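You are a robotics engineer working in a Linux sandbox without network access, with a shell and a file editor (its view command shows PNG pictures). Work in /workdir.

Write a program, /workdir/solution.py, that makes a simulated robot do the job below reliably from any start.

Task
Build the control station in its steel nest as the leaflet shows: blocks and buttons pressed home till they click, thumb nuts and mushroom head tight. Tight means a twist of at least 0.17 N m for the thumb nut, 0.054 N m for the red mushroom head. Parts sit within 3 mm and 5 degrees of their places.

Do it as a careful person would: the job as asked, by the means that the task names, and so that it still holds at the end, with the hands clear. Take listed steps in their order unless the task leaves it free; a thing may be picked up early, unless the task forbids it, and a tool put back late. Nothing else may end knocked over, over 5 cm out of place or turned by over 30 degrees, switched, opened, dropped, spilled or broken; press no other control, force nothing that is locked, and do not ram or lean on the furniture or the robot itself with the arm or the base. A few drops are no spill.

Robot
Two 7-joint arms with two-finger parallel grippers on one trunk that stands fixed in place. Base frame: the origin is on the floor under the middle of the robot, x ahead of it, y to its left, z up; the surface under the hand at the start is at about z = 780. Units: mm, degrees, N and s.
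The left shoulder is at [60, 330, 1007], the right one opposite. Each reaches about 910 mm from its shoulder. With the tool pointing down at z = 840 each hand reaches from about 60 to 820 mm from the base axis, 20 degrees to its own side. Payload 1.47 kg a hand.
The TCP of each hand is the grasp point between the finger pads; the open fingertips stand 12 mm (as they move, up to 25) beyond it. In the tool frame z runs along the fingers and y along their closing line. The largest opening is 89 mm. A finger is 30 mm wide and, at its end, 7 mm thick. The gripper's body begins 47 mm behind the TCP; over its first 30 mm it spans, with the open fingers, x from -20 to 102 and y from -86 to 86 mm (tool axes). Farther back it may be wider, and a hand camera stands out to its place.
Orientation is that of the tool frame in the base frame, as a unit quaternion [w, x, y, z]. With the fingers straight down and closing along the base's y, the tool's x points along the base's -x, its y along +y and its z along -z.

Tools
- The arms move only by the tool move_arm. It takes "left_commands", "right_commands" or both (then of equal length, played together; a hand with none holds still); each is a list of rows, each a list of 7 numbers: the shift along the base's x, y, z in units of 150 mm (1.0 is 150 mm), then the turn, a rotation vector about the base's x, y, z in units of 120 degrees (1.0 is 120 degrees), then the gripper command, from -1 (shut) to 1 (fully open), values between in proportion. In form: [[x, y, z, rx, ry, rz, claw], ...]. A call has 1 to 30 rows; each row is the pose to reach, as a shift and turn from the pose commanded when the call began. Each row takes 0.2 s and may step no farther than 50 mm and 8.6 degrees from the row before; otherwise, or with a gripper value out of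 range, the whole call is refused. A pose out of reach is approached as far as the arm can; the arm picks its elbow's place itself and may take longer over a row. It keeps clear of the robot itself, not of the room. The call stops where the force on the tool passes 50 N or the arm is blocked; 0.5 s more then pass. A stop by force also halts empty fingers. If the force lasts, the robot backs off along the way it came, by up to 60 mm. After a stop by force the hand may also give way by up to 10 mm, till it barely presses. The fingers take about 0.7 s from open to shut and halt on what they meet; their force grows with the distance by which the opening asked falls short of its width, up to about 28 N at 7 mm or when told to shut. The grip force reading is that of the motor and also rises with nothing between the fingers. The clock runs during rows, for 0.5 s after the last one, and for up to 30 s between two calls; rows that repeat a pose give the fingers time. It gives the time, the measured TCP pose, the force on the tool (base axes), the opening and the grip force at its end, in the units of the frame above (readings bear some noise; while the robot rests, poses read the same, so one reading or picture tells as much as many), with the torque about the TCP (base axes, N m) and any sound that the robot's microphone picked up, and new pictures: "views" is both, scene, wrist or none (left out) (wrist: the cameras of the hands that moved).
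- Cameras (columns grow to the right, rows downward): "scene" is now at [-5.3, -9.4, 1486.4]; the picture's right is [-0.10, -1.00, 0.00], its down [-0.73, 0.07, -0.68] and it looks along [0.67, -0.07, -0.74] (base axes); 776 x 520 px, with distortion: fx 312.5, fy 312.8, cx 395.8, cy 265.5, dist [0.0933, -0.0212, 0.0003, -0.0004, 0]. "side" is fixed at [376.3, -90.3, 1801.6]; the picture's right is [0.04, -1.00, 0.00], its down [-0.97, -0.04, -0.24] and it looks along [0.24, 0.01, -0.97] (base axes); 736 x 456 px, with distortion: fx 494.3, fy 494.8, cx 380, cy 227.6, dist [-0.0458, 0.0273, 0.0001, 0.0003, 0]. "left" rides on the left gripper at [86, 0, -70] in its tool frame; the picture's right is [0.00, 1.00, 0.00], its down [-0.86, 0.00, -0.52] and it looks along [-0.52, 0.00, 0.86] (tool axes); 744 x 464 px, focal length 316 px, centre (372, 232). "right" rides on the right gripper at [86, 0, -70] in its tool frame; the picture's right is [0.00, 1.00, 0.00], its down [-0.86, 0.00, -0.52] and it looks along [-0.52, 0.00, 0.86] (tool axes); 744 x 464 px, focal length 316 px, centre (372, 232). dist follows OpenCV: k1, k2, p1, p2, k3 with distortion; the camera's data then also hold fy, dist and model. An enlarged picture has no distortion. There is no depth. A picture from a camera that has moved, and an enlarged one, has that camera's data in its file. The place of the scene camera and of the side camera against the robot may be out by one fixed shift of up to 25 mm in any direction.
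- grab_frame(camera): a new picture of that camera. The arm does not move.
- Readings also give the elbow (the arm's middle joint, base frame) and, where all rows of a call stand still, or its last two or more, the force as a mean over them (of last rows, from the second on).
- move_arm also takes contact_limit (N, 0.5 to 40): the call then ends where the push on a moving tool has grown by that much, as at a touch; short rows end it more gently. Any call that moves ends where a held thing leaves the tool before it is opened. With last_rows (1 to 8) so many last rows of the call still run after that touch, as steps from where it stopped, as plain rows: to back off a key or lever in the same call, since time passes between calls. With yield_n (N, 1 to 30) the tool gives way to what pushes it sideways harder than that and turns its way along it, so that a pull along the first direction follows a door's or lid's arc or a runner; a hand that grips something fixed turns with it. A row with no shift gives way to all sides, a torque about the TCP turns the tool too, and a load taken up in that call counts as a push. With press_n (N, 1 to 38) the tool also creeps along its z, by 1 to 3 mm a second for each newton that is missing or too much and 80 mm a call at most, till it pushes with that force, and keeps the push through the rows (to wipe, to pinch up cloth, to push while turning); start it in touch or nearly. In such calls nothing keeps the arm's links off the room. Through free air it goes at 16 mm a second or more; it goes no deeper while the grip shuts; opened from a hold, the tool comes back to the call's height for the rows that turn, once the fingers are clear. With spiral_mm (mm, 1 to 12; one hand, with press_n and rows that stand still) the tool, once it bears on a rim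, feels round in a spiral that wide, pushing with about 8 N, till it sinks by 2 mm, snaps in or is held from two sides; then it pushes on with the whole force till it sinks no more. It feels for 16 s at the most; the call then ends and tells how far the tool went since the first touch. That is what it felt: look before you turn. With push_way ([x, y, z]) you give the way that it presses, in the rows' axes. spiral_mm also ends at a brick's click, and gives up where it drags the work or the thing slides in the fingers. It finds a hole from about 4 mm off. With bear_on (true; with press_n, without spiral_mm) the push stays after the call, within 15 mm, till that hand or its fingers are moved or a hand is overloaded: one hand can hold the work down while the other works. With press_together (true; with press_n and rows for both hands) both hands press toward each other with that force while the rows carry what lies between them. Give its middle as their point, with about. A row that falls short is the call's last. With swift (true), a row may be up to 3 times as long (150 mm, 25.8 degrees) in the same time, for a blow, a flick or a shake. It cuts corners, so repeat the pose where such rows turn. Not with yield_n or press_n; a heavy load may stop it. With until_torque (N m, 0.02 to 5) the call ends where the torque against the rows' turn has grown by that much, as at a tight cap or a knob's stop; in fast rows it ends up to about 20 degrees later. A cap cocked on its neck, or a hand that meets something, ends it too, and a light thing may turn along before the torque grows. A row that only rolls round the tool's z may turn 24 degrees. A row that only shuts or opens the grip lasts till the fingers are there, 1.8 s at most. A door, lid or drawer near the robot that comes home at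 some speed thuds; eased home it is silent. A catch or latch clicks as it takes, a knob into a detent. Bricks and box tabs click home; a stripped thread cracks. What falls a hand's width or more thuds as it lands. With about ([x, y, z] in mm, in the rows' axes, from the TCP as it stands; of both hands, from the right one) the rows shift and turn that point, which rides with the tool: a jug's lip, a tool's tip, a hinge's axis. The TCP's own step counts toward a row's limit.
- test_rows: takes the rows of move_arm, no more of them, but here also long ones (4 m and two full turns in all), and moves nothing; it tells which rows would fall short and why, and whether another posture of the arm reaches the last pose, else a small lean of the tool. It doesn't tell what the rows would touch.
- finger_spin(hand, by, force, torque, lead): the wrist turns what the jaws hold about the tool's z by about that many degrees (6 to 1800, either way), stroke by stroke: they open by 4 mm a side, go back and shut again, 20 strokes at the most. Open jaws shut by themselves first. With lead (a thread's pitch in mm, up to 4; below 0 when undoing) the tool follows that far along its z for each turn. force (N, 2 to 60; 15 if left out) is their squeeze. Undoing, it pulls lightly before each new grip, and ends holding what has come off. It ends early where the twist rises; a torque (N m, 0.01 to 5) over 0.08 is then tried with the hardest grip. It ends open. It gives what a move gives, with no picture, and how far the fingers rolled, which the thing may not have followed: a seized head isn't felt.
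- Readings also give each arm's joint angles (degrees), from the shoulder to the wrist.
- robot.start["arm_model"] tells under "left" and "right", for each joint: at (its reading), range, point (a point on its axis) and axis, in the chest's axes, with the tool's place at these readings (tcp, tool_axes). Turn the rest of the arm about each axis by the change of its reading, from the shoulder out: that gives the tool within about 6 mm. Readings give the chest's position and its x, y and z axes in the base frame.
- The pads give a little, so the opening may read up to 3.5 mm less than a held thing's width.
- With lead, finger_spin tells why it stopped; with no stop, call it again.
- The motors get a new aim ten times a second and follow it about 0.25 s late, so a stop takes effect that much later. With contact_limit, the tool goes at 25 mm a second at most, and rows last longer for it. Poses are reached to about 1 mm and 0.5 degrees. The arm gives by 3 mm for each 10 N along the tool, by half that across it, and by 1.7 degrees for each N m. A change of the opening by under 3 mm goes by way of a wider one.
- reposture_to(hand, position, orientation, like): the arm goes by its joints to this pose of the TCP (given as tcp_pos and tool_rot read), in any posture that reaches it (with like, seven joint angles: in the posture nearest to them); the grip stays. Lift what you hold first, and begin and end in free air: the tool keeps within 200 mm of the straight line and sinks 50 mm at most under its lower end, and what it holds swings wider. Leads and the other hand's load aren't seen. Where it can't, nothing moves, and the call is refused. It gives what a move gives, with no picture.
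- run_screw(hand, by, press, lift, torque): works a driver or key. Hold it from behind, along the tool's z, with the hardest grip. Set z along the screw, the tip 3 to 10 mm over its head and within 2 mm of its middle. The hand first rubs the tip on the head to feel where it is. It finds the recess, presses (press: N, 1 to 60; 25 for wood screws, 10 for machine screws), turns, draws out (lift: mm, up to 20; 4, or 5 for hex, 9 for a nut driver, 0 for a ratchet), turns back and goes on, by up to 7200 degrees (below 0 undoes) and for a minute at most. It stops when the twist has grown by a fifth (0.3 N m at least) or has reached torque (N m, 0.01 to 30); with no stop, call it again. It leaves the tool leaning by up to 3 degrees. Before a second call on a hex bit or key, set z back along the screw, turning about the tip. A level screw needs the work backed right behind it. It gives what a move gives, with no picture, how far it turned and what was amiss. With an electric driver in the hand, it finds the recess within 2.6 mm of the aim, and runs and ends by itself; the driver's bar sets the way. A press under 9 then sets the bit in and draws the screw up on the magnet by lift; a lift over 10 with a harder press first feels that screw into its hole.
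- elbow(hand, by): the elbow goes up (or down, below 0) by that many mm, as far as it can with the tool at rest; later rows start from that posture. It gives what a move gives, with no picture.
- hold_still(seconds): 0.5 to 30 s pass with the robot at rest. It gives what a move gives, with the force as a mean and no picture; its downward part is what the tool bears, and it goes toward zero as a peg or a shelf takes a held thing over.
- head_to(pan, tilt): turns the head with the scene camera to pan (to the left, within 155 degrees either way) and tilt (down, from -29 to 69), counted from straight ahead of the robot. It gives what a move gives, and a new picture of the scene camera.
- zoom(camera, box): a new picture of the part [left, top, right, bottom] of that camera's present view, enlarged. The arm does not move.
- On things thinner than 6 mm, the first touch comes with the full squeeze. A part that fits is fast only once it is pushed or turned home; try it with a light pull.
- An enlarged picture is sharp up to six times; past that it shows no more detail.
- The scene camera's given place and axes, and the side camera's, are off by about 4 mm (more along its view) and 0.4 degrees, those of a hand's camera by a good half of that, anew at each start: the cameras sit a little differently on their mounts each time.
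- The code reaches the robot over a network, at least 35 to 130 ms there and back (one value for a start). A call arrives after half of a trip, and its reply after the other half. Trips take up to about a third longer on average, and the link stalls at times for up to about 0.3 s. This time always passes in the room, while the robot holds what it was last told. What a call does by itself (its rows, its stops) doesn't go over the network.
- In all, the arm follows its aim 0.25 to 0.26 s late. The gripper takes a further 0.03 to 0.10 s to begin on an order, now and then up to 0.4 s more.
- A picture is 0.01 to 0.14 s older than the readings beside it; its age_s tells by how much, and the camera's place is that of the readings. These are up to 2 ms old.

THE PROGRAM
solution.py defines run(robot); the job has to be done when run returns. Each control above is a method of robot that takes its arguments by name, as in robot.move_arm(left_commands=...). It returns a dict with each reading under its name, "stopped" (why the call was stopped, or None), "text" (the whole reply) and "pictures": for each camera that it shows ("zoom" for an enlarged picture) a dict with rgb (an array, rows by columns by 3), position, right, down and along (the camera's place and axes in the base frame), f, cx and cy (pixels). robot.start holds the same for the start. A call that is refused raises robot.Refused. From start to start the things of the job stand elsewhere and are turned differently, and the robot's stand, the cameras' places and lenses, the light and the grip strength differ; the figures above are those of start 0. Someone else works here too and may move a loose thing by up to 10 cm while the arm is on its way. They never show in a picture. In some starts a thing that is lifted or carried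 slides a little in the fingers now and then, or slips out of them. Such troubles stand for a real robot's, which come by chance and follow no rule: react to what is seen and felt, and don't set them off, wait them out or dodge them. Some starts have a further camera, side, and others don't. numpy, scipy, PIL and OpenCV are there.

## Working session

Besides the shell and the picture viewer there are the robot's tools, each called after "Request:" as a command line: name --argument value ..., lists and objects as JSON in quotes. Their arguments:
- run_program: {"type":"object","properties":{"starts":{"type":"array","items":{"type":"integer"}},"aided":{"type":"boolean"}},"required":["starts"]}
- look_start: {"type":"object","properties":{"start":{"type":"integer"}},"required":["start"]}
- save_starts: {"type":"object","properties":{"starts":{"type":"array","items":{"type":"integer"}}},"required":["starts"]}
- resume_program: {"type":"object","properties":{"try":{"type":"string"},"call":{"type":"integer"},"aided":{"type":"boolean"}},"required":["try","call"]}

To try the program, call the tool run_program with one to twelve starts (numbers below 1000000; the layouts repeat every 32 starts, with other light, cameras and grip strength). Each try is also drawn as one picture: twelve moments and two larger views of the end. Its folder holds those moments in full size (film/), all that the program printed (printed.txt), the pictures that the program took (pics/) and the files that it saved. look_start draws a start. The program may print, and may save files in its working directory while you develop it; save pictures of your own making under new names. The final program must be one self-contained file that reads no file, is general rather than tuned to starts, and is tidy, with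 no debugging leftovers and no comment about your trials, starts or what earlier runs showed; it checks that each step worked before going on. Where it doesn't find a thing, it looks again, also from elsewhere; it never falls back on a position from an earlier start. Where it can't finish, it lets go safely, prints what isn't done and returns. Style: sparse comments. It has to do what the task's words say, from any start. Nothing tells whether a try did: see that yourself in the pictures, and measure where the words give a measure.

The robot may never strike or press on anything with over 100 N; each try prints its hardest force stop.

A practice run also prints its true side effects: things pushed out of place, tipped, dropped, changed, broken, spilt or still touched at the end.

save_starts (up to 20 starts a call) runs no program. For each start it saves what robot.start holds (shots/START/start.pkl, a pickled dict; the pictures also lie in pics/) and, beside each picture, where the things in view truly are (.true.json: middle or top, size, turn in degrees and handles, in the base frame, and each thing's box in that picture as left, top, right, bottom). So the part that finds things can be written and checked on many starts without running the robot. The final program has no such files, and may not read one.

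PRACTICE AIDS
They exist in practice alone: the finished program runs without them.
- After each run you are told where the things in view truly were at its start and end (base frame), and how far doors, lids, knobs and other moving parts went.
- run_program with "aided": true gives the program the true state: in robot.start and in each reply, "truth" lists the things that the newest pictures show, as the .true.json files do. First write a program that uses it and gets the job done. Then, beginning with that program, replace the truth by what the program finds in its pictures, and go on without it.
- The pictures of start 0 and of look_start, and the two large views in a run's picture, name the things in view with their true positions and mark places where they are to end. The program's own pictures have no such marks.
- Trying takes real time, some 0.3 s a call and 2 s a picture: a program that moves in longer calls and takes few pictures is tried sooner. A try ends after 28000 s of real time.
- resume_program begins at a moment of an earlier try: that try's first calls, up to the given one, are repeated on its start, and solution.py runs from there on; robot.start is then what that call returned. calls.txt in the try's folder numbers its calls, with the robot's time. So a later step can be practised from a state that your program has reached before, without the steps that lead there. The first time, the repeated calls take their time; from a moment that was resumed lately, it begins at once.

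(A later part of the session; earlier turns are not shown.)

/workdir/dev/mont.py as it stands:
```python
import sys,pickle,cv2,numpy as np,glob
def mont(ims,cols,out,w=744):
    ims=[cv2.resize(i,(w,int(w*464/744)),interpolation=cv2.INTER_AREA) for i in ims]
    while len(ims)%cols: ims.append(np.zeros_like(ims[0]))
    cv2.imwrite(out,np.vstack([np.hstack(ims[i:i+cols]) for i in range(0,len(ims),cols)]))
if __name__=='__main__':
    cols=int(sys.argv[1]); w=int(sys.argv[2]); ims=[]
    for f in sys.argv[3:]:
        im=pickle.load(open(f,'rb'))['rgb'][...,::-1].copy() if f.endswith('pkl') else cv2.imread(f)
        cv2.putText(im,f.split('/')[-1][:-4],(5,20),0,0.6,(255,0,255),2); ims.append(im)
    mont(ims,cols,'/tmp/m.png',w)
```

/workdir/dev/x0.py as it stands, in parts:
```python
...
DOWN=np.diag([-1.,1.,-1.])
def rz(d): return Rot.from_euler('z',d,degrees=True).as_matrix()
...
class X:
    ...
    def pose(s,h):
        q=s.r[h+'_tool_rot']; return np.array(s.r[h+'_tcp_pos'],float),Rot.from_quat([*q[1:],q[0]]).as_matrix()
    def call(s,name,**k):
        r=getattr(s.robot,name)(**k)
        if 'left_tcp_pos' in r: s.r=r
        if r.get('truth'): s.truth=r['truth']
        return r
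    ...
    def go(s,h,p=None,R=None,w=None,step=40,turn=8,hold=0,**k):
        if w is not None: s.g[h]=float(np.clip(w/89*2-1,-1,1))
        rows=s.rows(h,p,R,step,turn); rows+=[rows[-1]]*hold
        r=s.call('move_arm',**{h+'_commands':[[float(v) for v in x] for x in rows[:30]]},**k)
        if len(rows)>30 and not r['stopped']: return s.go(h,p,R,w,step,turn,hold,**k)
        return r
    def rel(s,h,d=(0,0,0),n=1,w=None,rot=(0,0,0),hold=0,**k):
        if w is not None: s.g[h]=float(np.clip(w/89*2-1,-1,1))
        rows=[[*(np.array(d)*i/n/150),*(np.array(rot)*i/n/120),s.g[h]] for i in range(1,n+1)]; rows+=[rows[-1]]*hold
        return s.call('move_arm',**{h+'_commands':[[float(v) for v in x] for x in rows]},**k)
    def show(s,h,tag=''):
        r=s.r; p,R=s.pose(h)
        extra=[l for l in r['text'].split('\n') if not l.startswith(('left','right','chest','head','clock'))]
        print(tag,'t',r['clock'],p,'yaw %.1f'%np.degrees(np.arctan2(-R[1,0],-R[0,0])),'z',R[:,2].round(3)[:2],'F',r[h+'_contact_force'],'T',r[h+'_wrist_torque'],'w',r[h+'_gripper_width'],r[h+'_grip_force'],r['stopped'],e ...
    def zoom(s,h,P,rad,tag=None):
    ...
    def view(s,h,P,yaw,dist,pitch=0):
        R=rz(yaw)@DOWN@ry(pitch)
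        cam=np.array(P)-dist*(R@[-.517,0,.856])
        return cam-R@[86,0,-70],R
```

View /tmp/m.png

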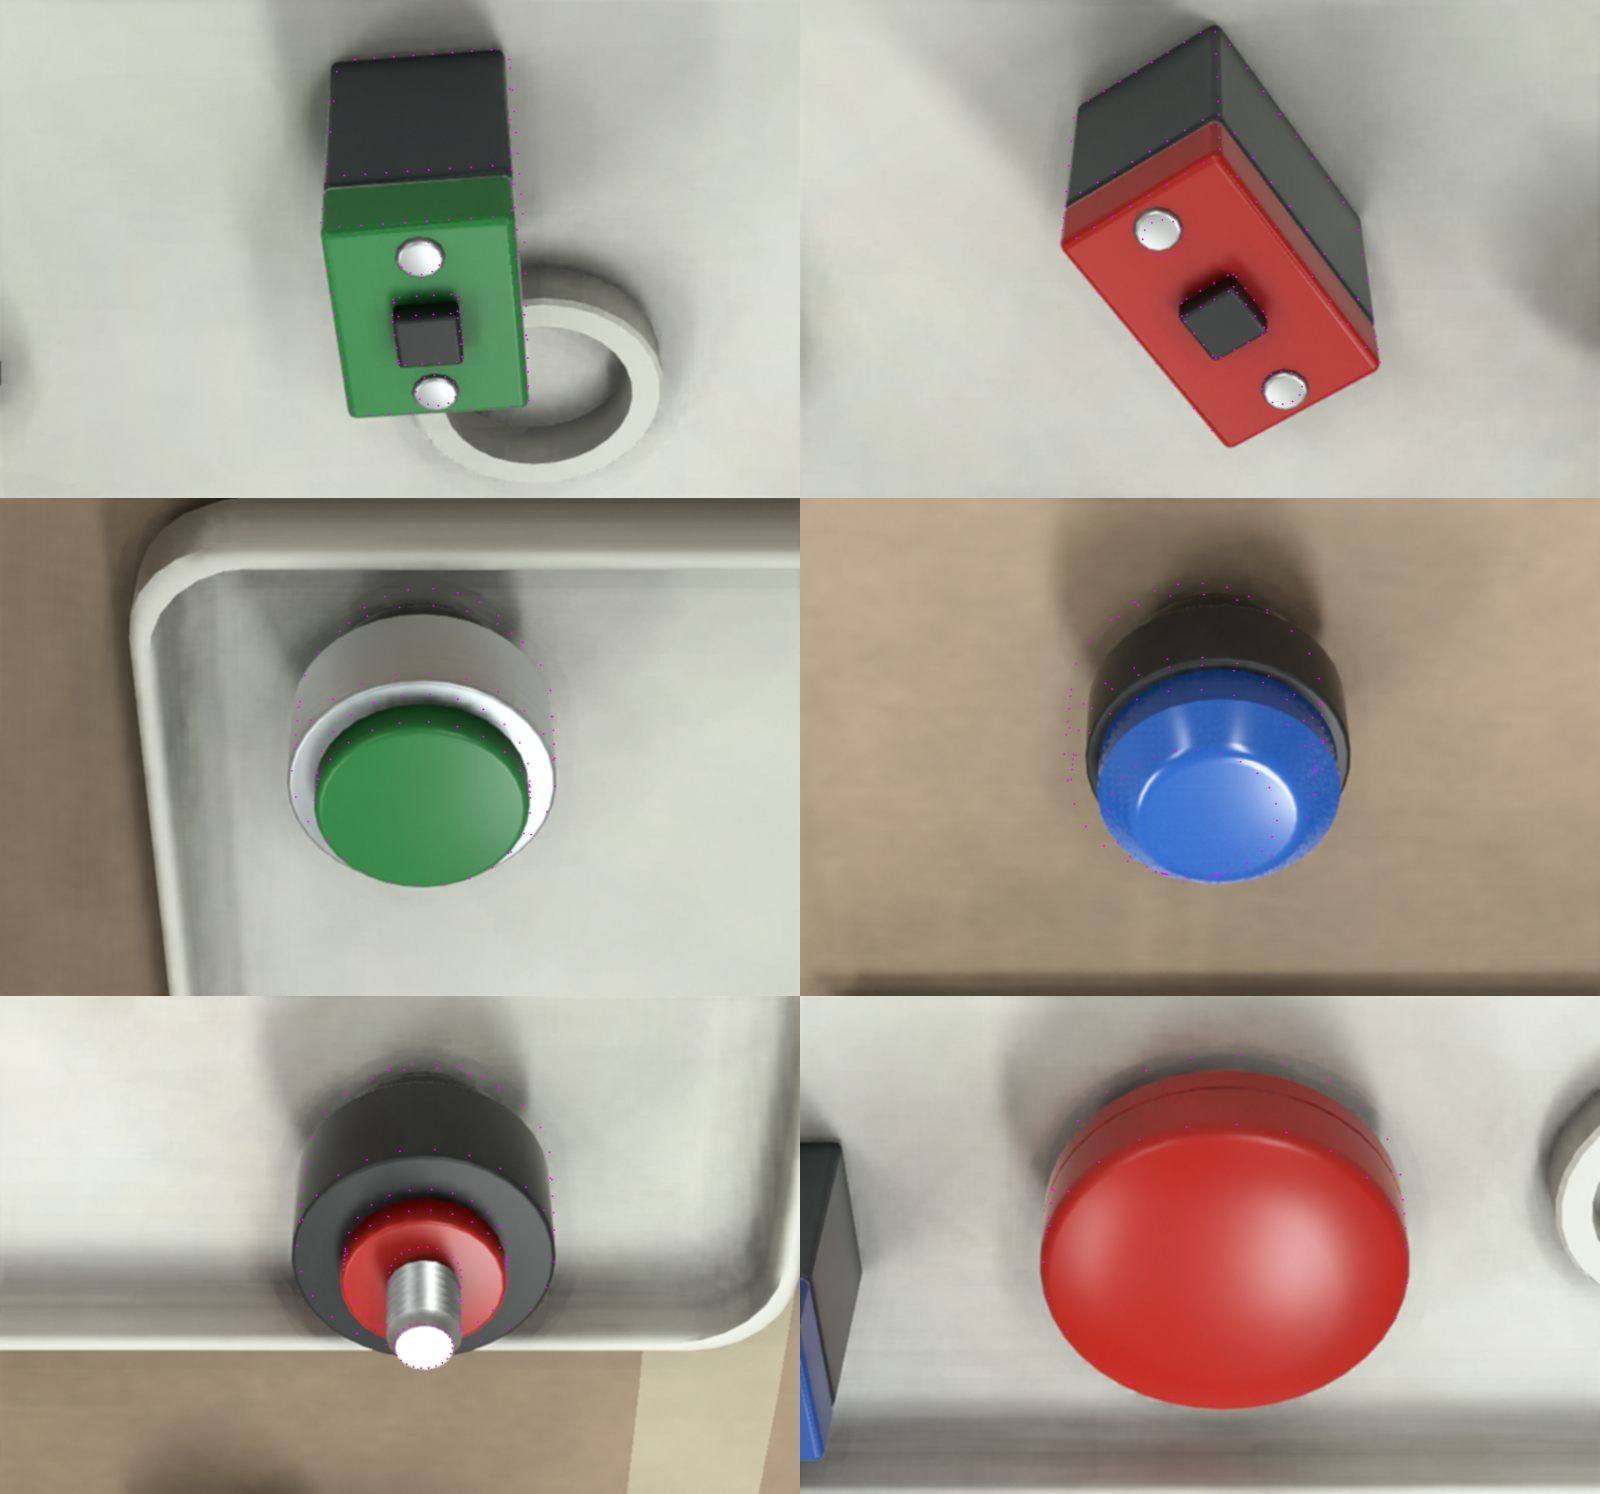

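```bash
cd /workdir/dev; cat > e2.py <<'E'
def quat(R):
    q=Rot.from_matrix(R).as_quat(); return [float(q[3]),*map(float,q[:3])]
def run(robot):
    x=X(robot)
    print(x.r['right_joint angles'],x.r['left_joint angles'])
    x.go('left',[380,400,1050],DOWN)
    x.go('right',[400,-150,1000],rz(-90)@DOWN); x.show('right')
    P=np.array([400,-150,1020.])
    p,R=x.view('left',P,-90,330,-59)
    t=robot.test_rows(left_commands=[[*map(float,(p-x.pose('left')[0])/150),*map(float,Rot.from_matrix(R@x.pose('left')[1].T).as_rotvec(degrees=True)/120),1]]); print(t)
    r=x.call('reposture_to',hand='left',position=[float(v) for v in p],orientation=quat(R)); print(r['text'])
    for w in (89,56,40,29,20,0):
        x.go('right',w=w,hold=5); x.show('right',w); x.zoom('left',P,70,'side')['other']=0
        pickle.dump(x.r|{'pictures':None},open(f'r{x.n:03d}.pkl','wb'))
        pic=robot.grab_frame(camera='right')['pictures']['right']; pickle.dump(pic,open(f'g{w:03d}.pkl','wb'))
    x.go('right',None,rz(-179)@DOWN,w=29,hold=3); x.zoom('left',P,90,'side'); pickle.dump(x.r|{'pictures':None},open(f'r{x.n:03d}.pkl','wb'))
    for w in (0,20,29,40,56,89):
        x.go('right',[350,-200,815],w=w,hold=3); x.rel('right',(0,0,-30),n=15,contact_limit=3); x.show('right','touch')
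        x.call('hold_still',seconds=.5); x.show('right','still')
E
cat x0.py e2.py > ../solution.py
```

```text
(no output)
```

Request:
run_program --starts '[15]' --aided true

```text
start 15: the program ran to its end; ended at 55 s after 42 calls; force stops 0; side effects: none; picture: runs/004_start15/film.png
truly, at the start (base frame, mm): steel nest middle [563.0, 80.0, 789.0], turned -90.0 degrees; station box middle [490.0, 365.0, 817.0], turned -90.0 degrees; cable gland middle [647.0, 246.0, 794.0], turned 1.0 degrees; cable gland middle [555.0, 240.0, 794.0], turned -1.0 degrees; station cover middle [580.0, 365.0, 795.0], turned -90.0 degrees; green contact block middle [448.0, 62.0, 797.0], turned -156.0 degrees; blue lamp block middle [503.0, -232.0, 801.0], turned -122.0 degrees; red contact block middle [475.0, -12.0, 797.0], turned -157.0 degrees; thumb nut middle [554.0, -151.0, 792.0], turned 67.0 degrees; thumb nut middle [662.0, 136.0, 788.0], turned -19.0 degrees; green run button middle [473.0, -147.0, 797.0], turned 50.0 degrees; blue pilot lens middle [730.0, -29.0, 794.0], turned 142.0 degrees; stop actuator middle [417.0, -80.0, 799.0], turned -79.0 degrees; red mushroom head middle [608.0, -230.0, 795.0], turned -174.0 degrees; housing tray middle [558.0, 365.0, 787.0], turned -90.0 degrees; blue wooden block middle [816.0, 279.0, 937.0], turned -1.0 degrees
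truly, at the end (base frame, mm): steel nest middle [563.0, 80.0, 789.0], turned -90.0 degrees; station box middle [490.0, 365.0, 817.0], turned -90.0 degrees; cable gland middle [647.0, 246.0, 794.0], turned 1.0 degrees; cable gland middle [555.0, 240.0, 794.0], turned -1.0 degrees; station cover middle [580.0, 365.0, 795.0], turned -90.0 degrees; green contact block middle [448.0, 62.0, 797.0], turned -156.0 degrees; blue lamp block middle [503.0, -232.0, 801.0], turned -122.0 degrees; red contact block middle [475.0, -12.0, 797.0], turned -157.0 degrees; thumb nut middle [554.0, -151.0, 792.0], turned 67.0 degrees; thumb nut middle [662.0, 136.0, 788.0], turned -19.0 degrees; green run button middle [473.0, -147.0, 797.0], turned 50.0 degrees; blue pilot lens middle [730.0, -29.0, 794.0], turned 142.0 degrees; stop actuator middle [417.0, -80.0, 799.0], turned -79.0 degrees; red mushroom head middle [608.0, -230.0, 795.0], turned -174.0 degrees; button tray middle [558.0, -205.0, 787.0], turned -90.0 degrees; white wooden block middle [509.0, -441.0, 802.0], turned -1.0 degrees
y as much as was asked; the commanded pose now lies on the row's line, as far along as the tool got"]
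still t 35.5 [ 350.  -199.9  805.4] yaw -178.7 z [-0.004  0.002] F [-0.6, 0.2, 0.1] T [0.01, 0.02, 0.01] w 20.1 0.1 None 
touch t 38.9 [ 350.4 -200.7  805.1] yaw -178.7 z [-0.004 -0.   ] F [0.1, 0.0, -0.2] T [-0.04, -0.03, 0.04] w 28.7 0.1 stopped in row 7 (right hand): the force on the tool changed by as much as was asked; the commanded pose now lies on the row's line, as far along as the tool got ["stopped in row 7 (right hand): the force on the tool changed by as much as was asked; the commanded pose now lies on the row's line, as far along as the tool got"]
still t 39.9 [ 350.4 -200.6  805.1] yaw -178.7 z [-0.004  0.002] F [0.0, -0.3, 0.0] T [0.01, -0.03, 0.0] w 28.7 0.0 None 
touch t 43.4 [ 348.7 -200.1  804.3] yaw -178.7 z [-0.004 -0.   ] F [-0.2, 0.2, 1.1] T [-0.04, -0.03, 0.0] w 40.1 0.5 stopped in row 8 (right hand): the force on the tool changed by as much as was asked; the commanded pose now lies on the row's line, as far along as the tool got ["stopped in row 8 (right hand): the force on the tool changed by as much as was asked; the commanded pose now lies on the row's line, as far along as the tool got"]
still t 44.4 [ 348.9 -200.1  804.3] yaw -178.7 z [-0.004 -0.   ] F [0.3, 0.0, 0.2] T [0.0, 0.01, -0.02] w 40.1 0.2 None 
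touch t 48.0 [ 351.1 -199.6  802. ] yaw -178.7 z [-0.004 -0.   ] F [-0.1, 0.3, 0.1] T [-0.01, -0.02, -0.01] w 56.2 0.0 stopped in row 8 (right hand): the force on the tool changed by as much as was asked; the commanded pose now lies on the row's line, as far along as the tool got ["stopped in row 8 (right hand): the force on the tool changed by as much as was asked; the commanded pose now lies on the row's line, as far along as the tool got"]
still t 49.1 [ 351.2 -199.6  802. ] yaw -178.7 z [-0.004 -0.   ] F [0.1, -0.7, 0.0] T [-0.03, -0.02, -0.01] w 56.2 0.0 None 
touch t 53.6 [ 349.6 -199.9  792.2] yaw -178.7 z [-0.004 -0.   ] F [0.9, -0.7, 0.3] T [-0.02, -0.03, 0.0] w 89.0 0.3 stopped in row 13 (right hand): the force on the tool changed by as much as was asked; the commanded pose now lies on the row's line, as far along as the tool got ["stopped in row 13 (right hand): the force on the tool changed by as much as was asked; the commanded pose now lies on the row's line, as far along as the tool got"]
still t 54.7 [ 349.7 -199.9  792.2] yaw -178.7 z [-0.004 -0.   ] F [-0.5, -0.2, 0.8] T [0.0, 0.02, -0.03] w 89.0 0.3 None
```

```bash
cd /workdir; sed -i "s/r\['stopped'\],extra or '')/(extra or ''))/" dev/x0.py; head -c 3500 runs/004_start15/printed.txt; echo; grep ^still runs/004_start15/printed.txt | cut -c1-140; python3 dev/mont.py 3 620 runs/004_start15/z00[13457]*.pkl runs/004_start15/g0{89,56,29,00}.pkl
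```

```text
[64.2, -27.8, -24.7, 115.3, -11.2, 90.2, -137.9] [69.5, -27.8, -47.6, 119.8, -20.5, 80.5, -151.1]
 t 4.4 [ 399.2 -150.4  999.8] yaw -90.0 z [0.    0.003] F [0.0, 0.2, -0.2] T [-0.01, 0.0, 0.01] w 88.8 0.1 None 
{'stopped': None, 'text': 'left hand would fall short: row 1 (row 1: joint 2, 7 at its end (1 is at the shoulder); short by 61.0 mm and 20.0 degrees; another posture of the arm reaches the last pose)', 'left hand would fall short': 'row 1 (row 1: joint 2, 7 at its end (1 is at the shoulder); short by 61.0 mm and 20.0 degrees; another posture of the arm reaches the last pose)', 'truth': [{'name': 'steel nest', 'centre': [563.0, 80.0, 789.0], 'size': [230.0, 100.0, 18.0], 'yaw': -90.0, 'tilt': 0, 'foot_top_z': [780.0, 798.0]}, {'name': 'station box', 'centre': [490.0, 365.0, 817.0], 'size': [190.0, 56.0, 66.0], 'yaw': -90.0, 'tilt': 0, 'foot_top_z': [784.0, 850.0]}, {'name': 'cable gland', 'centre': [647.0, 246.0, 794.0], 'size': [32.0, 20.0, 20.0], 'yaw': 1.0, 'tilt': 0, 'foot_top_z': [784.0, 804.0]}, {'name': 'cable gland', 'centre': [555.0, 240.0, 794.0], 'size': [32.0, 20.0, 20.0], 'yaw': -1.0, 'tilt': 0, 'foot_top_z': [784.0, 804.0]}, {'name': 'station cover', 'centre': [580.0, 365.0, 795.0], 'size': [190.0, 56.0, 22.0], 'yaw': -90.0, 'tilt': 0, 'foot_top_z': [784.0, 806.0]}, {'name': 'green contact block', 'centre': [448.0, 62.0, 797.0], 'size': [20.0, 27.0, 35.0], 'yaw': -156.0, 'tilt': 0, 'foot_top_z': [780.0, 815.0]}, {'name': 'blue lamp block', 'centre': [503.0, -232.0, 801.0], 'size': [20.0, 22.0, 35.0], 'yaw': -122.0, 'tilt': 0, 'foot_top_z': [784.0, 819.0]}, {'name': 'red contact block', 'centre': [475.0, -12.0, 797.0], 'size': [20.0, 32.0, 35.0], 'yaw': -157.0, 'tilt': 0, 'foot_top_z': [780.0, 815.0]}, {'name': 'thumb nut', 'centre': [554.0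, -151.0, 792.0], 'size': [25.0, 24.0, 16.0], 'yaw': 67.0, 'tilt': 0, 'foot_top_z': [784.0, 800.0]}, {'name': 'thumb nut', 'centre': [662.0, 136.0, 788.0], 'size': [25.0, 24.0, 16.0], 'yaw': -19.0, 'tilt': 0, 'foot_top_z': [780.0, 796.0]}, {'name': 'green run button', 'centre': [473.0, -147.0, 797.0], 'size': [29.0, 29.0, 26.0], 'yaw': 50.0, 'tilt': 0, 'foot_top_z': [784.0, 810.0]}, {'name': 'blue pilot lens', 'centre': [730.0, -29.0, 794.0], 'size': [29.0, 29.0, 29.0], 'yaw': 142.0, 'tilt': 0, 'foot_top_z': [780.0, 809.0]}, {'name': 'stop actuator', 'centre': [417.0, -80.0, 799.0], 'size': [29.0, 29.0, 38.0], 'yaw': -79.0, 'tilt': 0, 'foot_top_z': [780.0, 818.0]}, {'name': 'red mushroom head', 'centre': [608.0, -230.0, 795.0], 'size': [40.0, 40.0, 22.0], 'yaw': -174.0, 'tilt': 0, 'foot_top_z': [784.0, 806.0]}, {'name': 'button tray', 'centre': [558.0, -205.0, 787.0], 'size': [280.0, 235.0, 14.0], 'yaw': -90.0, 'tilt': 0, 'foot_top_z': [780.0, 794.0]}, {'name': 'housing tray', 'centre': [558.0, 365.0, 787.0], 'size': [280.0, 235.0, 14.0], 'yaw': -90.0, 'tilt': 0, 'foot_top_z': [780.0, 794.0]}], 'pictures': {}}
clock: 9.7
left_tcp_pos: [400.3, 75.7, 1057.3]
left_tool_rot: [0.347, 0.616, 0.616, -0.348]
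left_contact_force: [0.1, -0.1, -0.3]
left_wrist_torque: [0.04, -0.08, 0.03]
left_gripper_width: 88.6
left_grip_force: 0.1
left_joint angles: [11.4, -22.6, 0.3, 140.4, 65.9, 66.9, 70.5]
left_elbow: [-2.3, 344.7, 1300.6]
right_tcp_pos: [399.1, -150.3, 1000.3]
right_tool_rot: [-0.001, 0.708, 0.706, 0.001]
right_contact_force: [0.9, 0.1, 0.0]
right_wrist_torque: [0.02, 0.04, 0.01]
right_gripper_width: 88.8
right_grip_force: 0.1
right_joint angles: [45.5, -18.5, -15.6, 129.4, -5.2, 68.4, -5
still t 31.2 [ 350.3 -199.9  804.6] yaw -178.7 z [-0.004  0.002] F [-0.2, 0.4, 0.7] T [-0.01, 0.02, -0.03] w 0.0 23.1 None 
still t 35.5 [ 350.  -199.9  805.4] yaw -178.7 z [-0.004  0.002] F [-0.6, 0.2, 0.1] T [0.01, 0.02, 0.01] w 20.1 0.1 None 
still t 39.9 [ 350.4 -200.6  805.1] yaw -178.7 z [-0.004  0.002] F [0.0, -0.3, 0.0] T [0.01, -0.03, 0.0] w 28.7 0.0 None 
still t 44.4 [ 348.9 -200.1  804.3] yaw -178.7 z [-0.004 -0.   ] F [0.3, 0.0, 0.2] T [0.0, 0.01, -0.02] w 40.1 0.2 None 
still t 49.1 [ 351.2 -199.6  802. ] yaw -178.7 z [-0.004 -0.   ] F [0.1, -0.7, 0.0] T [-0.03, -0.02, -0.01] w 56.2 0.0 None 
still t 54.7 [ 349.7 -199.9  792.2] yaw -178.7 z [-0.004 -0.   ] F [-0.5, -0.2, 0.8] T [0.0, 0.02, -0.03] w 89.0 0.3 None 
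```

View /tmp/m.png

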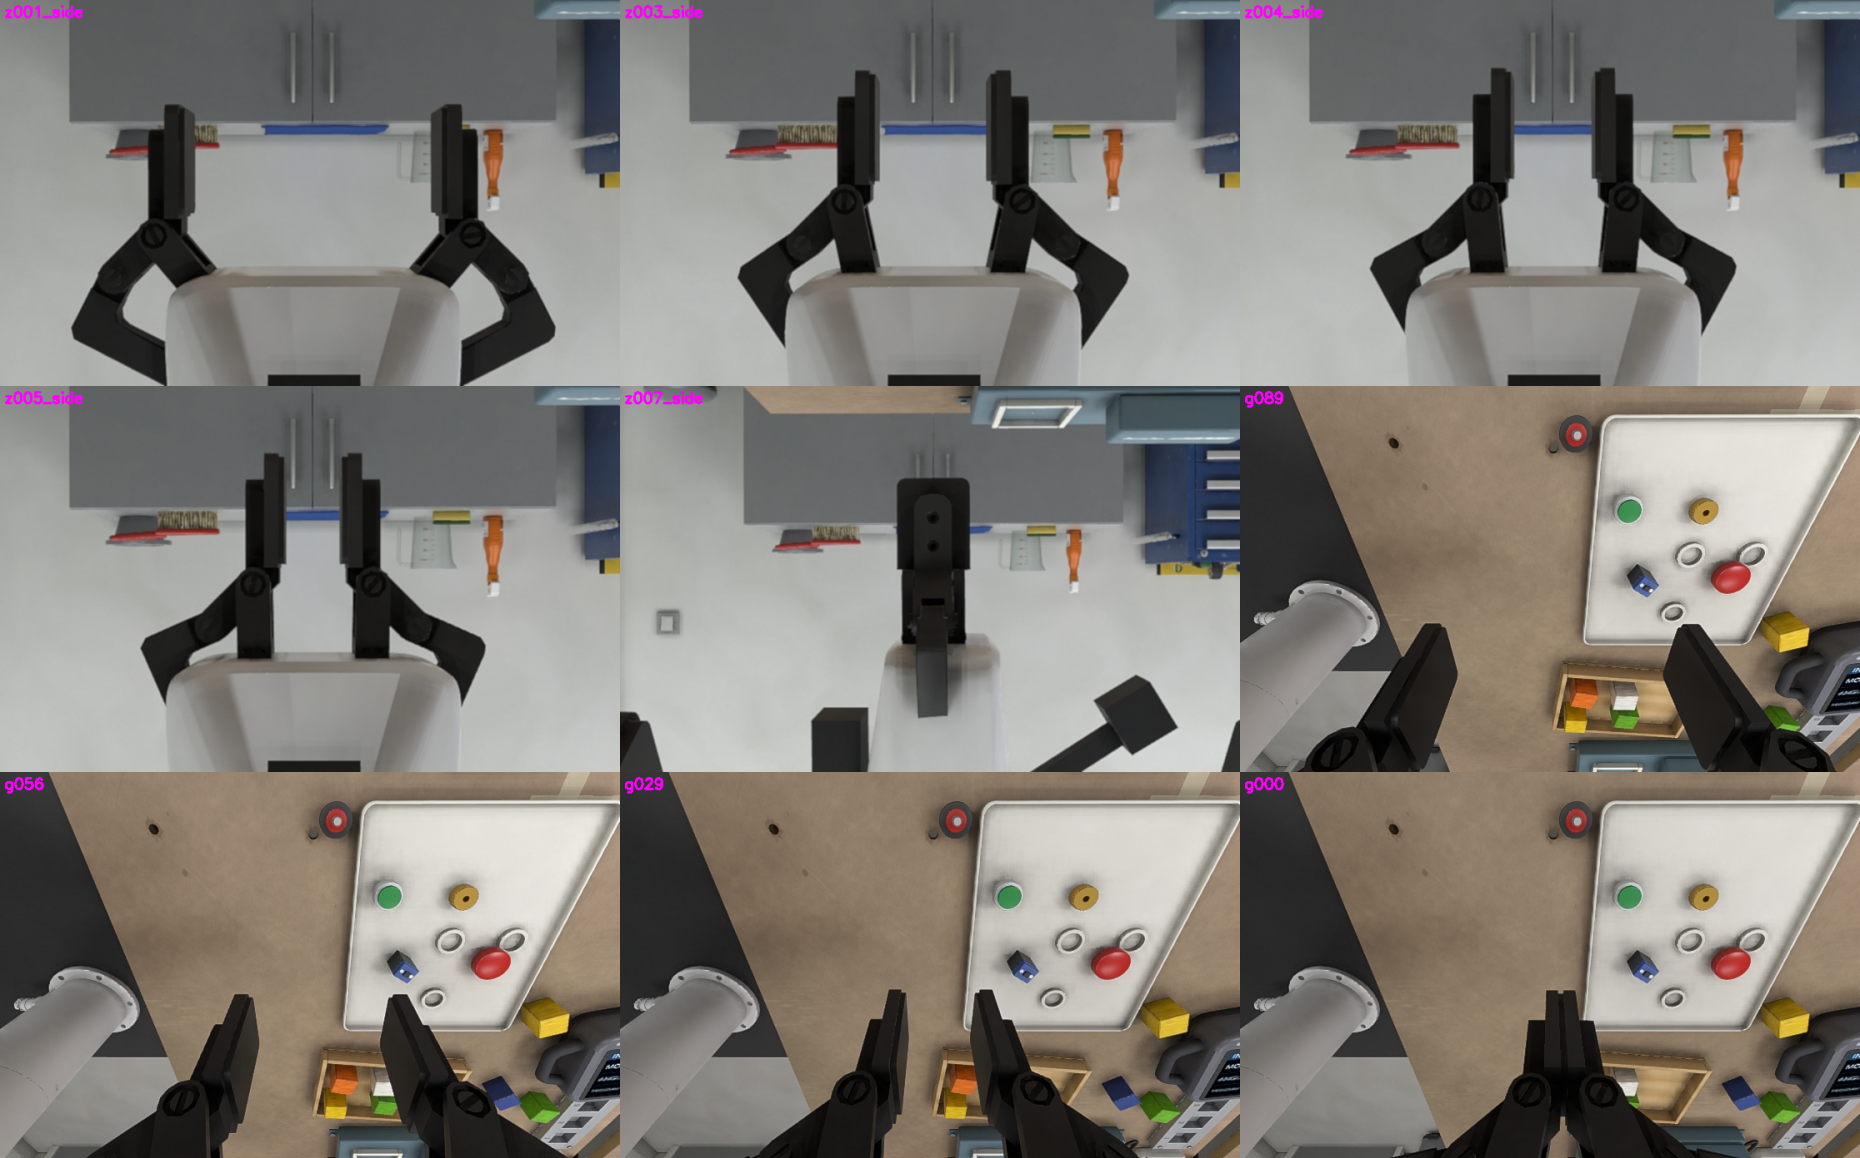

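```bash
cd /workdir/dev; cat >> x0.py <<'E'
def tip(w): return np.interp(w,[0,20,29,40,56,72,89],[25,25.4,25.1,24.3,22,18.3,12.2])
def goyaw(x,h,p,yaw,w=None):
    sy=330 if h=='left' else -330; sg=1 if h=='left' else -1
    p0,R0=x.pose(h); y0=np.degrees(np.arctan2(-R0[1,0],-R0[0,0])); j7=x.r[h+'_joint angles'][6]
    az=lambda q:np.degrees(np.arctan2(q[1]-sy,q[0]-60))
    d=min([(yaw-y0+180)%360-180+k*360 for k in(-1,0,1)],key=lambda d:abs(j7+sg*(d-az(p)+az(p0))))
    if abs(d)>150: x.go(h,(p0+p)/2,rz(y0+d/2)@DOWN,w)
    return x.go(h,p,rz(yaw)@DOWN,w,hold=1)
def exact(x,h,p,yaw):
    for i in range(3):
        if np.linalg.norm(x.pose(h)[0]-p)<.35: break
        x.go(h,p,rz(yaw)@DOWN,hold=1)
    x.show(h,'exact%d'%i)
def pick(x,h,xy,yaw,z,w,op):
    p0,_=x.pose(h); x.go(h,[p0[0],p0[1],max(p0[2],920)])
    goyaw(x,h,np.array([*xy,920]),yaw,op); p=np.array([*xy,z+tip(w)]); x.go(h,p,rz(yaw)@DOWN,step=25,hold=1); exact(x,h,p,yaw)
    x.rel(h,w=0,hold=2); x.show(h,'grip'); x.go(h,[*xy,930],step=25); x.show(h,'up')
def over(x,h,xy,yaw,z):
    goyaw(x,h,np.array([*xy,max(z,930)]),yaw); p=np.array([*xy,z]); x.go(h,p,rz(yaw)@DOWN,step=20,hold=1); exact(x,h,p,yaw)
def probe(x,h,n,dz,fmax=30):
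    for i in range(n):
        x.rel(h,(0,0,-dz),hold=2); x.show(h,'  pr')
        if x.r[h+'_contact_force'][2]>fmax: break
E
cat > e3.py <<'E'
def run(robot):
    x=X(robot); T=list(x.truth)
    def get(n,i=0): t=[t for t in T if n in t['name']][i]; return np.array(t['centre']),t['yaw']
    x.go('right',[300,-450,1000],rz(-60)@DOWN)
    N,ny=get('nest'); B,by=get('box'); h='left'
    pick(x,h,B[:2],90,784+17,56,76)
    x.zoom(h,x.pose(h)[0]+[0,0,-20],80,'boxheld')
    over(x,h,N[:2],90,798+17+22+4)
    probe(x,h,12,2,12)
    x.rel(h,w=72,hold=2); x.rel(h,(0,0,90),3); x.zoom(h,N+[0,0,15],80,'boxin'); print([t for t in x.robot.grab_frame(camera='left')['truth'] if 'box' in t['name'] or 'nest' in t['name']])
    for n,dy in(('green contact',42),('red contact',-42)):
        P,y=get(n); pick(x,h,P[:2],(y+90)%180,780+20,20,40)
        x.zoom(h,x.pose(h)[0]+[0,0,-25],30,'held')
        over(x,h,N[:2]+[0,dy],180,788+11+20+25.4+4)
        probe(x,h,14,1.5,25)
        x.rel(h,w=28,hold=2); x.rel(h,(0,0,90),3); x.zoom(h,N+[0,0,15],80,'blockin'); print([t for t in x.robot.grab_frame(camera='left')['truth'] if n in t['name']])
E
cat x0.py e3.py > ../solution.py
```

```text
(no output)
```

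Request:
run_program --starts '[15]' --aided true

```text
start 15: the program ran to its end; ended at 110 s after 91 calls; force stops 0; side effects: none; picture: runs/005_start15/film.png
truly, at the start (base frame, mm): steel nest middle [563.0, 80.0, 789.0], turned -90.0 degrees; station box middle [490.0, 365.0, 817.0], turned -90.0 degrees; cable gland middle [647.0, 246.0, 794.0], turned 1.0 degrees; cable gland middle [555.0, 240.0, 794.0], turned -1.0 degrees; station cover middle [580.0, 365.0, 795.0], turned -90.0 degrees; green contact block middle [448.0, 62.0, 797.0], turned -156.0 degrees; blue lamp block middle [503.0, -232.0, 801.0], turned -122.0 degrees; red contact block middle [475.0, -12.0, 797.0], turned -157.0 degrees; thumb nut middle [554.0, -151.0, 792.0], turned 67.0 degrees; thumb nut middle [662.0, 136.0, 788.0], turned -19.0 degrees; green run button middle [473.0, -147.0, 797.0], turned 50.0 degrees; blue pilot lens middle [730.0, -29.0, 794.0], turned 142.0 degrees; stop actuator middle [417.0, -80.0, 799.0], turned -79.0 degrees; red mushroom head middle [608.0, -230.0, 795.0], turned -174.0 degrees; housing tray middle [558.0, 365.0, 787.0], turned -90.0 degrees; blue wooden block middle [816.0, 279.0, 937.0], turned -1.0 degrees
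truly, at the end (base frame, mm): steel nest middle [563.0, 80.0, 789.0], turned -90.0 degrees; station box middle [563.0, 80.0, 823.0], turned -90.0 degrees; cable gland middle [647.0, 246.0, 794.0], turned 1.0 degrees; cable gland middle [555.0, 240.0, 794.0], turned -1.0 degrees; station cover middle [580.0, 365.0, 795.0], turned -90.0 degrees; green contact block middle [563.0, 122.0, 812.0], turned -90.0 degrees; blue lamp block middle [503.0, -232.0, 801.0], turned -122.0 degrees; red contact block middle [563.0, 38.0, 812.0], turned -90.0 degrees; thumb nut middle [554.0, -151.0, 792.0], turned 67.0 degrees; thumb nut middle [662.0, 136.0, 788.0], turned -19.0 degrees; green run button middle [473.0, -147.0, 797.0], turned 50.0 degrees; blue pilot lens middle [730.0, -29.0, 794.0], turned 142.0 degrees; stop actuator middle [417.0, -80.0, 799.0], turned -79.0 degrees; red mushroom head middle [608.0, -230.0, 795.0], turned -174.0 degrees; orange wooden block middle [446.0, -436.0, 802.0], turned -13.0 degrees; yellow wooden block middle [436.0, -506.0, 802.0], turned -2.0 degrees
9, 0.34, 0.03] w 19.6 27.4 
  pr t 68.1 [564.9 121.5 842.7] yaw -180.0 z [-0.006 -0.   ] F [-11.2, 3.1, 26.4] T [0.11, 0.35, 0.05] w 19.6 28.1 
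[{'name': 'green contact block', 'centre': [564.0, 122.0, 812.0], 'size': [20.0, 27.0, 35.0], 'yaw': -90.0, 'tilt': 0, 'foot_top_z': [794.0, 829.0]}]
exact2 t 79.5 [475.2 -11.6 825.6] yaw 113.3 z [-0.001 -0.002] F [-0.8, -0.2, 0.2] T [0.01, -0.02, -0.04] w 39.8 0.1 
grip t 81.1 [475.3 -11.8 826. ] yaw 113.3 z [-0.002  0.004] F [-0.2, -1.0, 1.2] T [-0.01, -0.06, -0.03] w 20.1 27.8 
up t 82.6 [474.5 -10.7 928.7] yaw 113.3 z [-0.001  0.003] F [-0.1, 1.3, 0.3] T [0.0, 0.01, 0.01] w 20.1 28.0 
exact2 t 90.0 [563.4  37.7 847.9] yaw -179.9 z [0. 0.] F [0.8, 0.2, 0.7] T [-0.01, 0.0, 0.02] w 20.1 28.1 
  pr t 91.1 [563.4  37.9 846.9] yaw -179.9 z [0. 0.] F [0.2, -0.2, -0.3] T [-0.03, 0.01, 0.0] w 20.1 28.2 
  pr t 92.3 [562.8  37.5 844.9] yaw -179.9 z [0.002 0.002] F [0.6, -0.5, -0.7] T [0.0, -0.02, -0.04] w 20.1 27.7 
  pr t 93.4 [562.6  37.4 843.6] yaw -179.9 z [0.002 0.   ] F [-0.1, 0.2, -0.4] T [-0.03, -0.03, -0.01] w 20.1 27.7 
  pr t 94.6 [562.7  37.3 842.2] yaw -179.9 z [0.002 0.   ] F [1.2, -0.7, -0.7] T [0.0, -0.03, -0.01] w 20.1 27.8 
  pr t 95.8 [562.7  37.4 841.5] yaw -179.9 z [0.002 0.   ] F [0.1, -0.1, -1.1] T [0.04, -0.04, 0.0] w 20.1 27.7 
  pr t 96.9 [562.8  38.1 840.2] yaw -180.0 z [0.    0.002] F [0.7, 0.0, 2.8] T [0.04, 0.01, 0.0] w 20.1 27.8 ['heard: snap']
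  pr t 98.1 [562.8  38.1 840.2] yaw -180.0 z [0.    0.002] F [-0.2, -0.4, 5.5] T [0.06, 0.05, -0.03] w 20.1 27.9 
  pr t 99.2 [562.9  38.1 840.2] yaw -180.0 z [0.    0.002] F [-0.6, 0.8, 6.2] T [0.07, 0.09, -0.02] w 20.1 28.2 
  pr t 100.4 [563.   38.1 840.2] yaw -179.9 z [-0.     0.002] F [-2.6, 0.7, 10.3] T [0.12, 0.15, -0.05] w 20.1 27.9 
  pr t 101.8 [563.2  38.  840.2] yaw -179.9 z [-0.002  0.002] F [-3.0, 1.6, 11.5] T [0.12, 0.17, -0.05] w 20.1 27.5 
  pr t 102.9 [563.3  38.  840.1] yaw -179.9 z [-0.     0.002] F [-3.4, 1.7, 14.2] T [0.15, 0.23, -0.01] w 20.1 28.3 
  pr t 104.1 [563.5  37.9 840. ] yaw -179.9 z [-0.     0.002] F [-4.4, 2.0, 15.5] T [0.17, 0.26, -0.01] w 20.1 27.4 
  pr t 105.3 [563.5  37.9 840. ] yaw -179.9 z [0. 0.] F [-6.2, 2.9, 19.4] T [0.23, 0.29, 0.0] w 20.1 28.2 
  pr t 106.4 [563.6  37.7 840. ] yaw -179.9 z [-0.002 -0.   ] F [-6.5, 2.6, 21.4] T [0.22, 0.34, -0.01] w 20.1 27.7 
[{'name': 'red contact block', 'centre': [563.0, 38.0, 812.0], 'size': [20.0, 32.0, 35.0], 'yaw': -90.0, 'tilt': 0, 'foot_top_z': [794.0, 829.0]}]
```

```bash
cd /workdir; head -42 runs/005_start15/printed.txt | cut -c1-190; python3 dev/mont.py 3 620 runs/005_start15/z*.pkl
```

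```text
exact2 t 11.7 [490.  364.2 823.4] yaw 90.4 z [ 0.    -0.003] F [-0.4, 0.6, -0.2] T [-0.03, 0.0, -0.02] w 76.3 0.0 
grip t 13.2 [490.  364.2 823.4] yaw 90.4 z [ 0.    -0.003] F [0.1, 0.2, 0.2] T [0.03, -0.01, 0.03] w 56.0 28.0 
up t 14.8 [489.9 366.7 931.1] yaw 90.5 z [ 0.    -0.003] F [0.4, 0.1, -0.3] T [0.01, 0.03, -0.01] w 56.0 27.8 
exact2 t 21.9 [562.7  79.3 841.5] yaw 89.8 z [-0.004  0.004] F [-0.6, 0.6, -1.6] T [-0.03, 0.0, -0.01] w 56.0 27.9 
  pr t 23.1 [562.4  79.3 839.2] yaw 89.7 z [-0.004  0.004] F [-0.4, -0.2, -1.7] T [0.02, 0.01, 0.01] w 56.0 27.6 
  pr t 24.2 [562.8  79.4 837.5] yaw 89.7 z [-0.004  0.004] F [0.0, 0.1, -0.5] T [0.06, -0.01, 0.0] w 56.0 28.2 
  pr t 25.4 [563.2  79.3 836. ] yaw 89.9 z [-0.003  0.   ] F [1.3, 0.0, 0.2] T [-0.07, 0.0, 0.1] w 56.0 27.5 
  pr t 26.6 [562.9  79.7 835.3] yaw 90.2 z [-0.001 -0.007] F [2.1, -0.4, 2.4] T [-0.28, -0.01, 0.23] w 56.0 27.8 
  pr t 27.7 [563.1  79.7 831.3] yaw 90.0 z [-0.001  0.004] F [1.0, -0.7, -1.5] T [-0.07, -0.05, 0.18] w 56.0 27.6 
  pr t 28.9 [562.6  79.7 829.7] yaw 90.2 z [ 0. -0.] F [-0.7, -1.1, 0.3] T [-0.07, -0.06, 0.03] w 56.0 27.8 
  pr t 30.1 [562.7  79.9 829.3] yaw 90.0 z [ 0.    -0.003] F [-0.7, -0.4, 3.1] T [-0.17, -0.03, 0.02] w 56.0 28.1 
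  pr t 31.2 [562.9  79.8 829.3] yaw 90.0 z [ 0.    -0.003] F [-2.8, 2.1, 7.5] T [-0.17, -0.03, 0.0] w 56.0 27.4 
  pr t 32.4 [563.   79.8 829.3] yaw 90.2 z [ 0.    -0.003] F [-2.3, 1.2, 11.1] T [-0.09, 0.08, 0.02] w 56.0 27.7 
  pr t 33.6 [563.1  79.7 829.3] yaw 90.2 z [ 0.    -0.003] F [-6.0, 1.6, 13.7] T [-0.07, 0.1, 0.11] w 56.0 27.9 
[{'name': 'steel nest', 'centre': [563.0, 80.0, 789.0], 'size': [230.0, 100.0, 18.0], 'yaw': -90.0, 'tilt': 0, 'foot_top_z': [780.0, 798.0]}, {'name': 'station box', 'centre': [563.0, 80.0, 
exact2 t 43.7 [448.8  62.  825.7] yaw 114.1 z [0.001 0.002] F [0.3, 0.7, 0.4] T [0.03, 0.01, 0.01] w 40.4 0.0 
grip t 45.2 [448.7  62.2 825.7] yaw 114.1 z [ 0.004 -0.005] F [-0.4, 0.6, 0.5] T [-0.03, -0.02, -0.01] w 19.6 27.8 
up t 46.8 [447.1  62.1 929.2] yaw 114.1 z [ 0.002 -0.004] F [0.5, 1.1, -1.1] T [-0.03, 0.0, -0.01] w 19.6 28.0 
exact2 t 54.1 [564.5 121.3 849. ] yaw 179.8 z [-0.006  0.004] F [-0.8, 1.0, 0.6] T [0.02, -0.01, 0.01] w 19.6 28.0 
  pr t 55.3 [564.6 121.5 848.7] yaw 179.9 z [-0.006  0.004] F [-1.4, 1.0, 2.6] T [0.01, 0.05, -0.02] w 19.6 27.6 
  pr t 56.4 [564.5 121.6 848.4] yaw -180.0 z [-0.002  0.004] F [-0.8, 1.7, 4.3] T [0.02, 0.05, -0.01] w 19.6 27.7 
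  pr t 57.6 [564.3 120.8 844. ] yaw 179.9 z [-0.006  0.004] F [-0.4, 0.6, -0.1] T [0.03, 0.02, -0.02] w 19.6 27.8 
  pr t 58.8 [564.5 120.8 843.9] yaw 179.9 z [-0.004  0.004] F [0.3, 0.6, 2.5] T [0.0, 0.02, 0.01] w 19.6 27.6 
  pr t 59.9 [564.3 121.5 843.1] yaw -180.0 z [-0.006  0.002] F [-0.9, 1.7, 3.9] T [-0.03, 0.05, 0.01] w 19.6 27.8 ['heard: snap']
  pr t 61.1 [564.5 121.5 843.1] yaw -180.0 z [-0.006  0.002] F [-2.2, 1.8, 7.5] T [-0.01, 0.07, -0.03] w 19.6 28.3 
  pr t 62.3 [564.5 121.5 843.1] yaw -180.0 z [-0.006  0.002] F [-2.5, 2.5, 9.0] T [0.01, 0.13, -0.04] w 19.6 27.9 
  pr t 63.4 [564.8 121.5 843.1] yaw 179.9 z [-0.006  0.002] F [-4.4, 3.1, 12.9] T [0.03, 0.19, -0.07] w 19.6 28.0 
  pr t 64.6 [564.8 121.5 843.1] yaw -180.0 z [-0.006  0.002] F [-5.3, 3.8, 15.8] T [0.06, 0.23, -0.03] w 19.6 27.6 
  pr t 65.8 [564.7 121.5 842.7] yaw -180.0 z [-0.006  0.002] F [-6.9, 2.7, 18.7] T [0.08, 0.28, -0.02] w 19.6 28.3 
  pr t 66.9 [564.8 121.5 842.7] yaw -180.0 z [-0.006 -0.   ] F [-8.7, 3.1, 22.7] T [0.09, 0.34, 0.03] w 19.6 27.4 
  pr t 68.1 [564.9 121.5 842.7] yaw -180.0 z [-0.006 -0.   ] F [-11.2, 3.1, 26.4] T [0.11, 0.35, 0.05] w 19.6 28.1 
[{'name': 'green contact block', 'centre': [564.0, 122.0, 812.0], 'size': [20.0, 27.0, 35.0], 'yaw': -90.0, 'tilt': 0, 'foot_top_z': [794.0, 829.0]}]
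exact2 t 79.5 [475.2 -11.6 825.6] yaw 113.3 z [-0.001 -0.002] F [-0.8, -0.2, 0.2] T [0.01, -0.02, -0.04] w 39.8 0.1 
grip t 81.1 [475.3 -11.8 826. ] yaw 113.3 z [-0.002  0.004] F [-0.2, -1.0, 1.2] T [-0.01, -0.06, -0.03] w 20.1 27.8 
up t 82.6 [474.5 -10.7 928.7] yaw 113.3 z [-0.001  0.003] F [-0.1, 1.3, 0.3] T [0.0, 0.01, 0.01] w 20.1 28.0 
exact2 t 90.0 [563.4  37.7 847.9] yaw -179.9 z [0. 0.] F [0.8, 0.2, 0.7] T [-0.01, 0.0, 0.02] w 20.1 28.1 
  pr t 91.1 [563.4  37.9 846.9] yaw -179.9 z [0. 0.] F [0.2, -0.2, -0.3] T [-0.03, 0.01, 0.0] w 20.1 28.2 
  pr t 92.3 [562.8  37.5 844.9] yaw -179.9 z [0.002 0.002] F [0.6, -0.5, -0.7] T [0.0, -0.02, -0.04] w 20.1 27.7 
  pr t 93.4 [562.6  37.4 843.6] yaw -179.9 z [0.002 0.   ] F [-0.1, 0.2, -0.4] T [-0.03, -0.03, -0.01] w 20.1 27.7 
  pr t 94.6 [562.7  37.3 842.2] yaw -179.9 z [0.002 0.   ] F [1.2, -0.7, -0.7] T [0.0, -0.03, -0.01] w 20.1 27.8 
  pr t 95.8 [562.7  37.4 841.5] yaw -179.9 z [0.002 0.   ] F [0.1, -0.1, -1.1] T [0.04, -0.04, 0.0] w 20.1 27.7 
  pr t 96.9 [562.8  38.1 840.2] yaw -180.0 z [0.    0.002] F [0.7, 0.0, 2.8] T [0.04, 0.01, 0.0] w 20.1 27.8 ['heard: snap']
```

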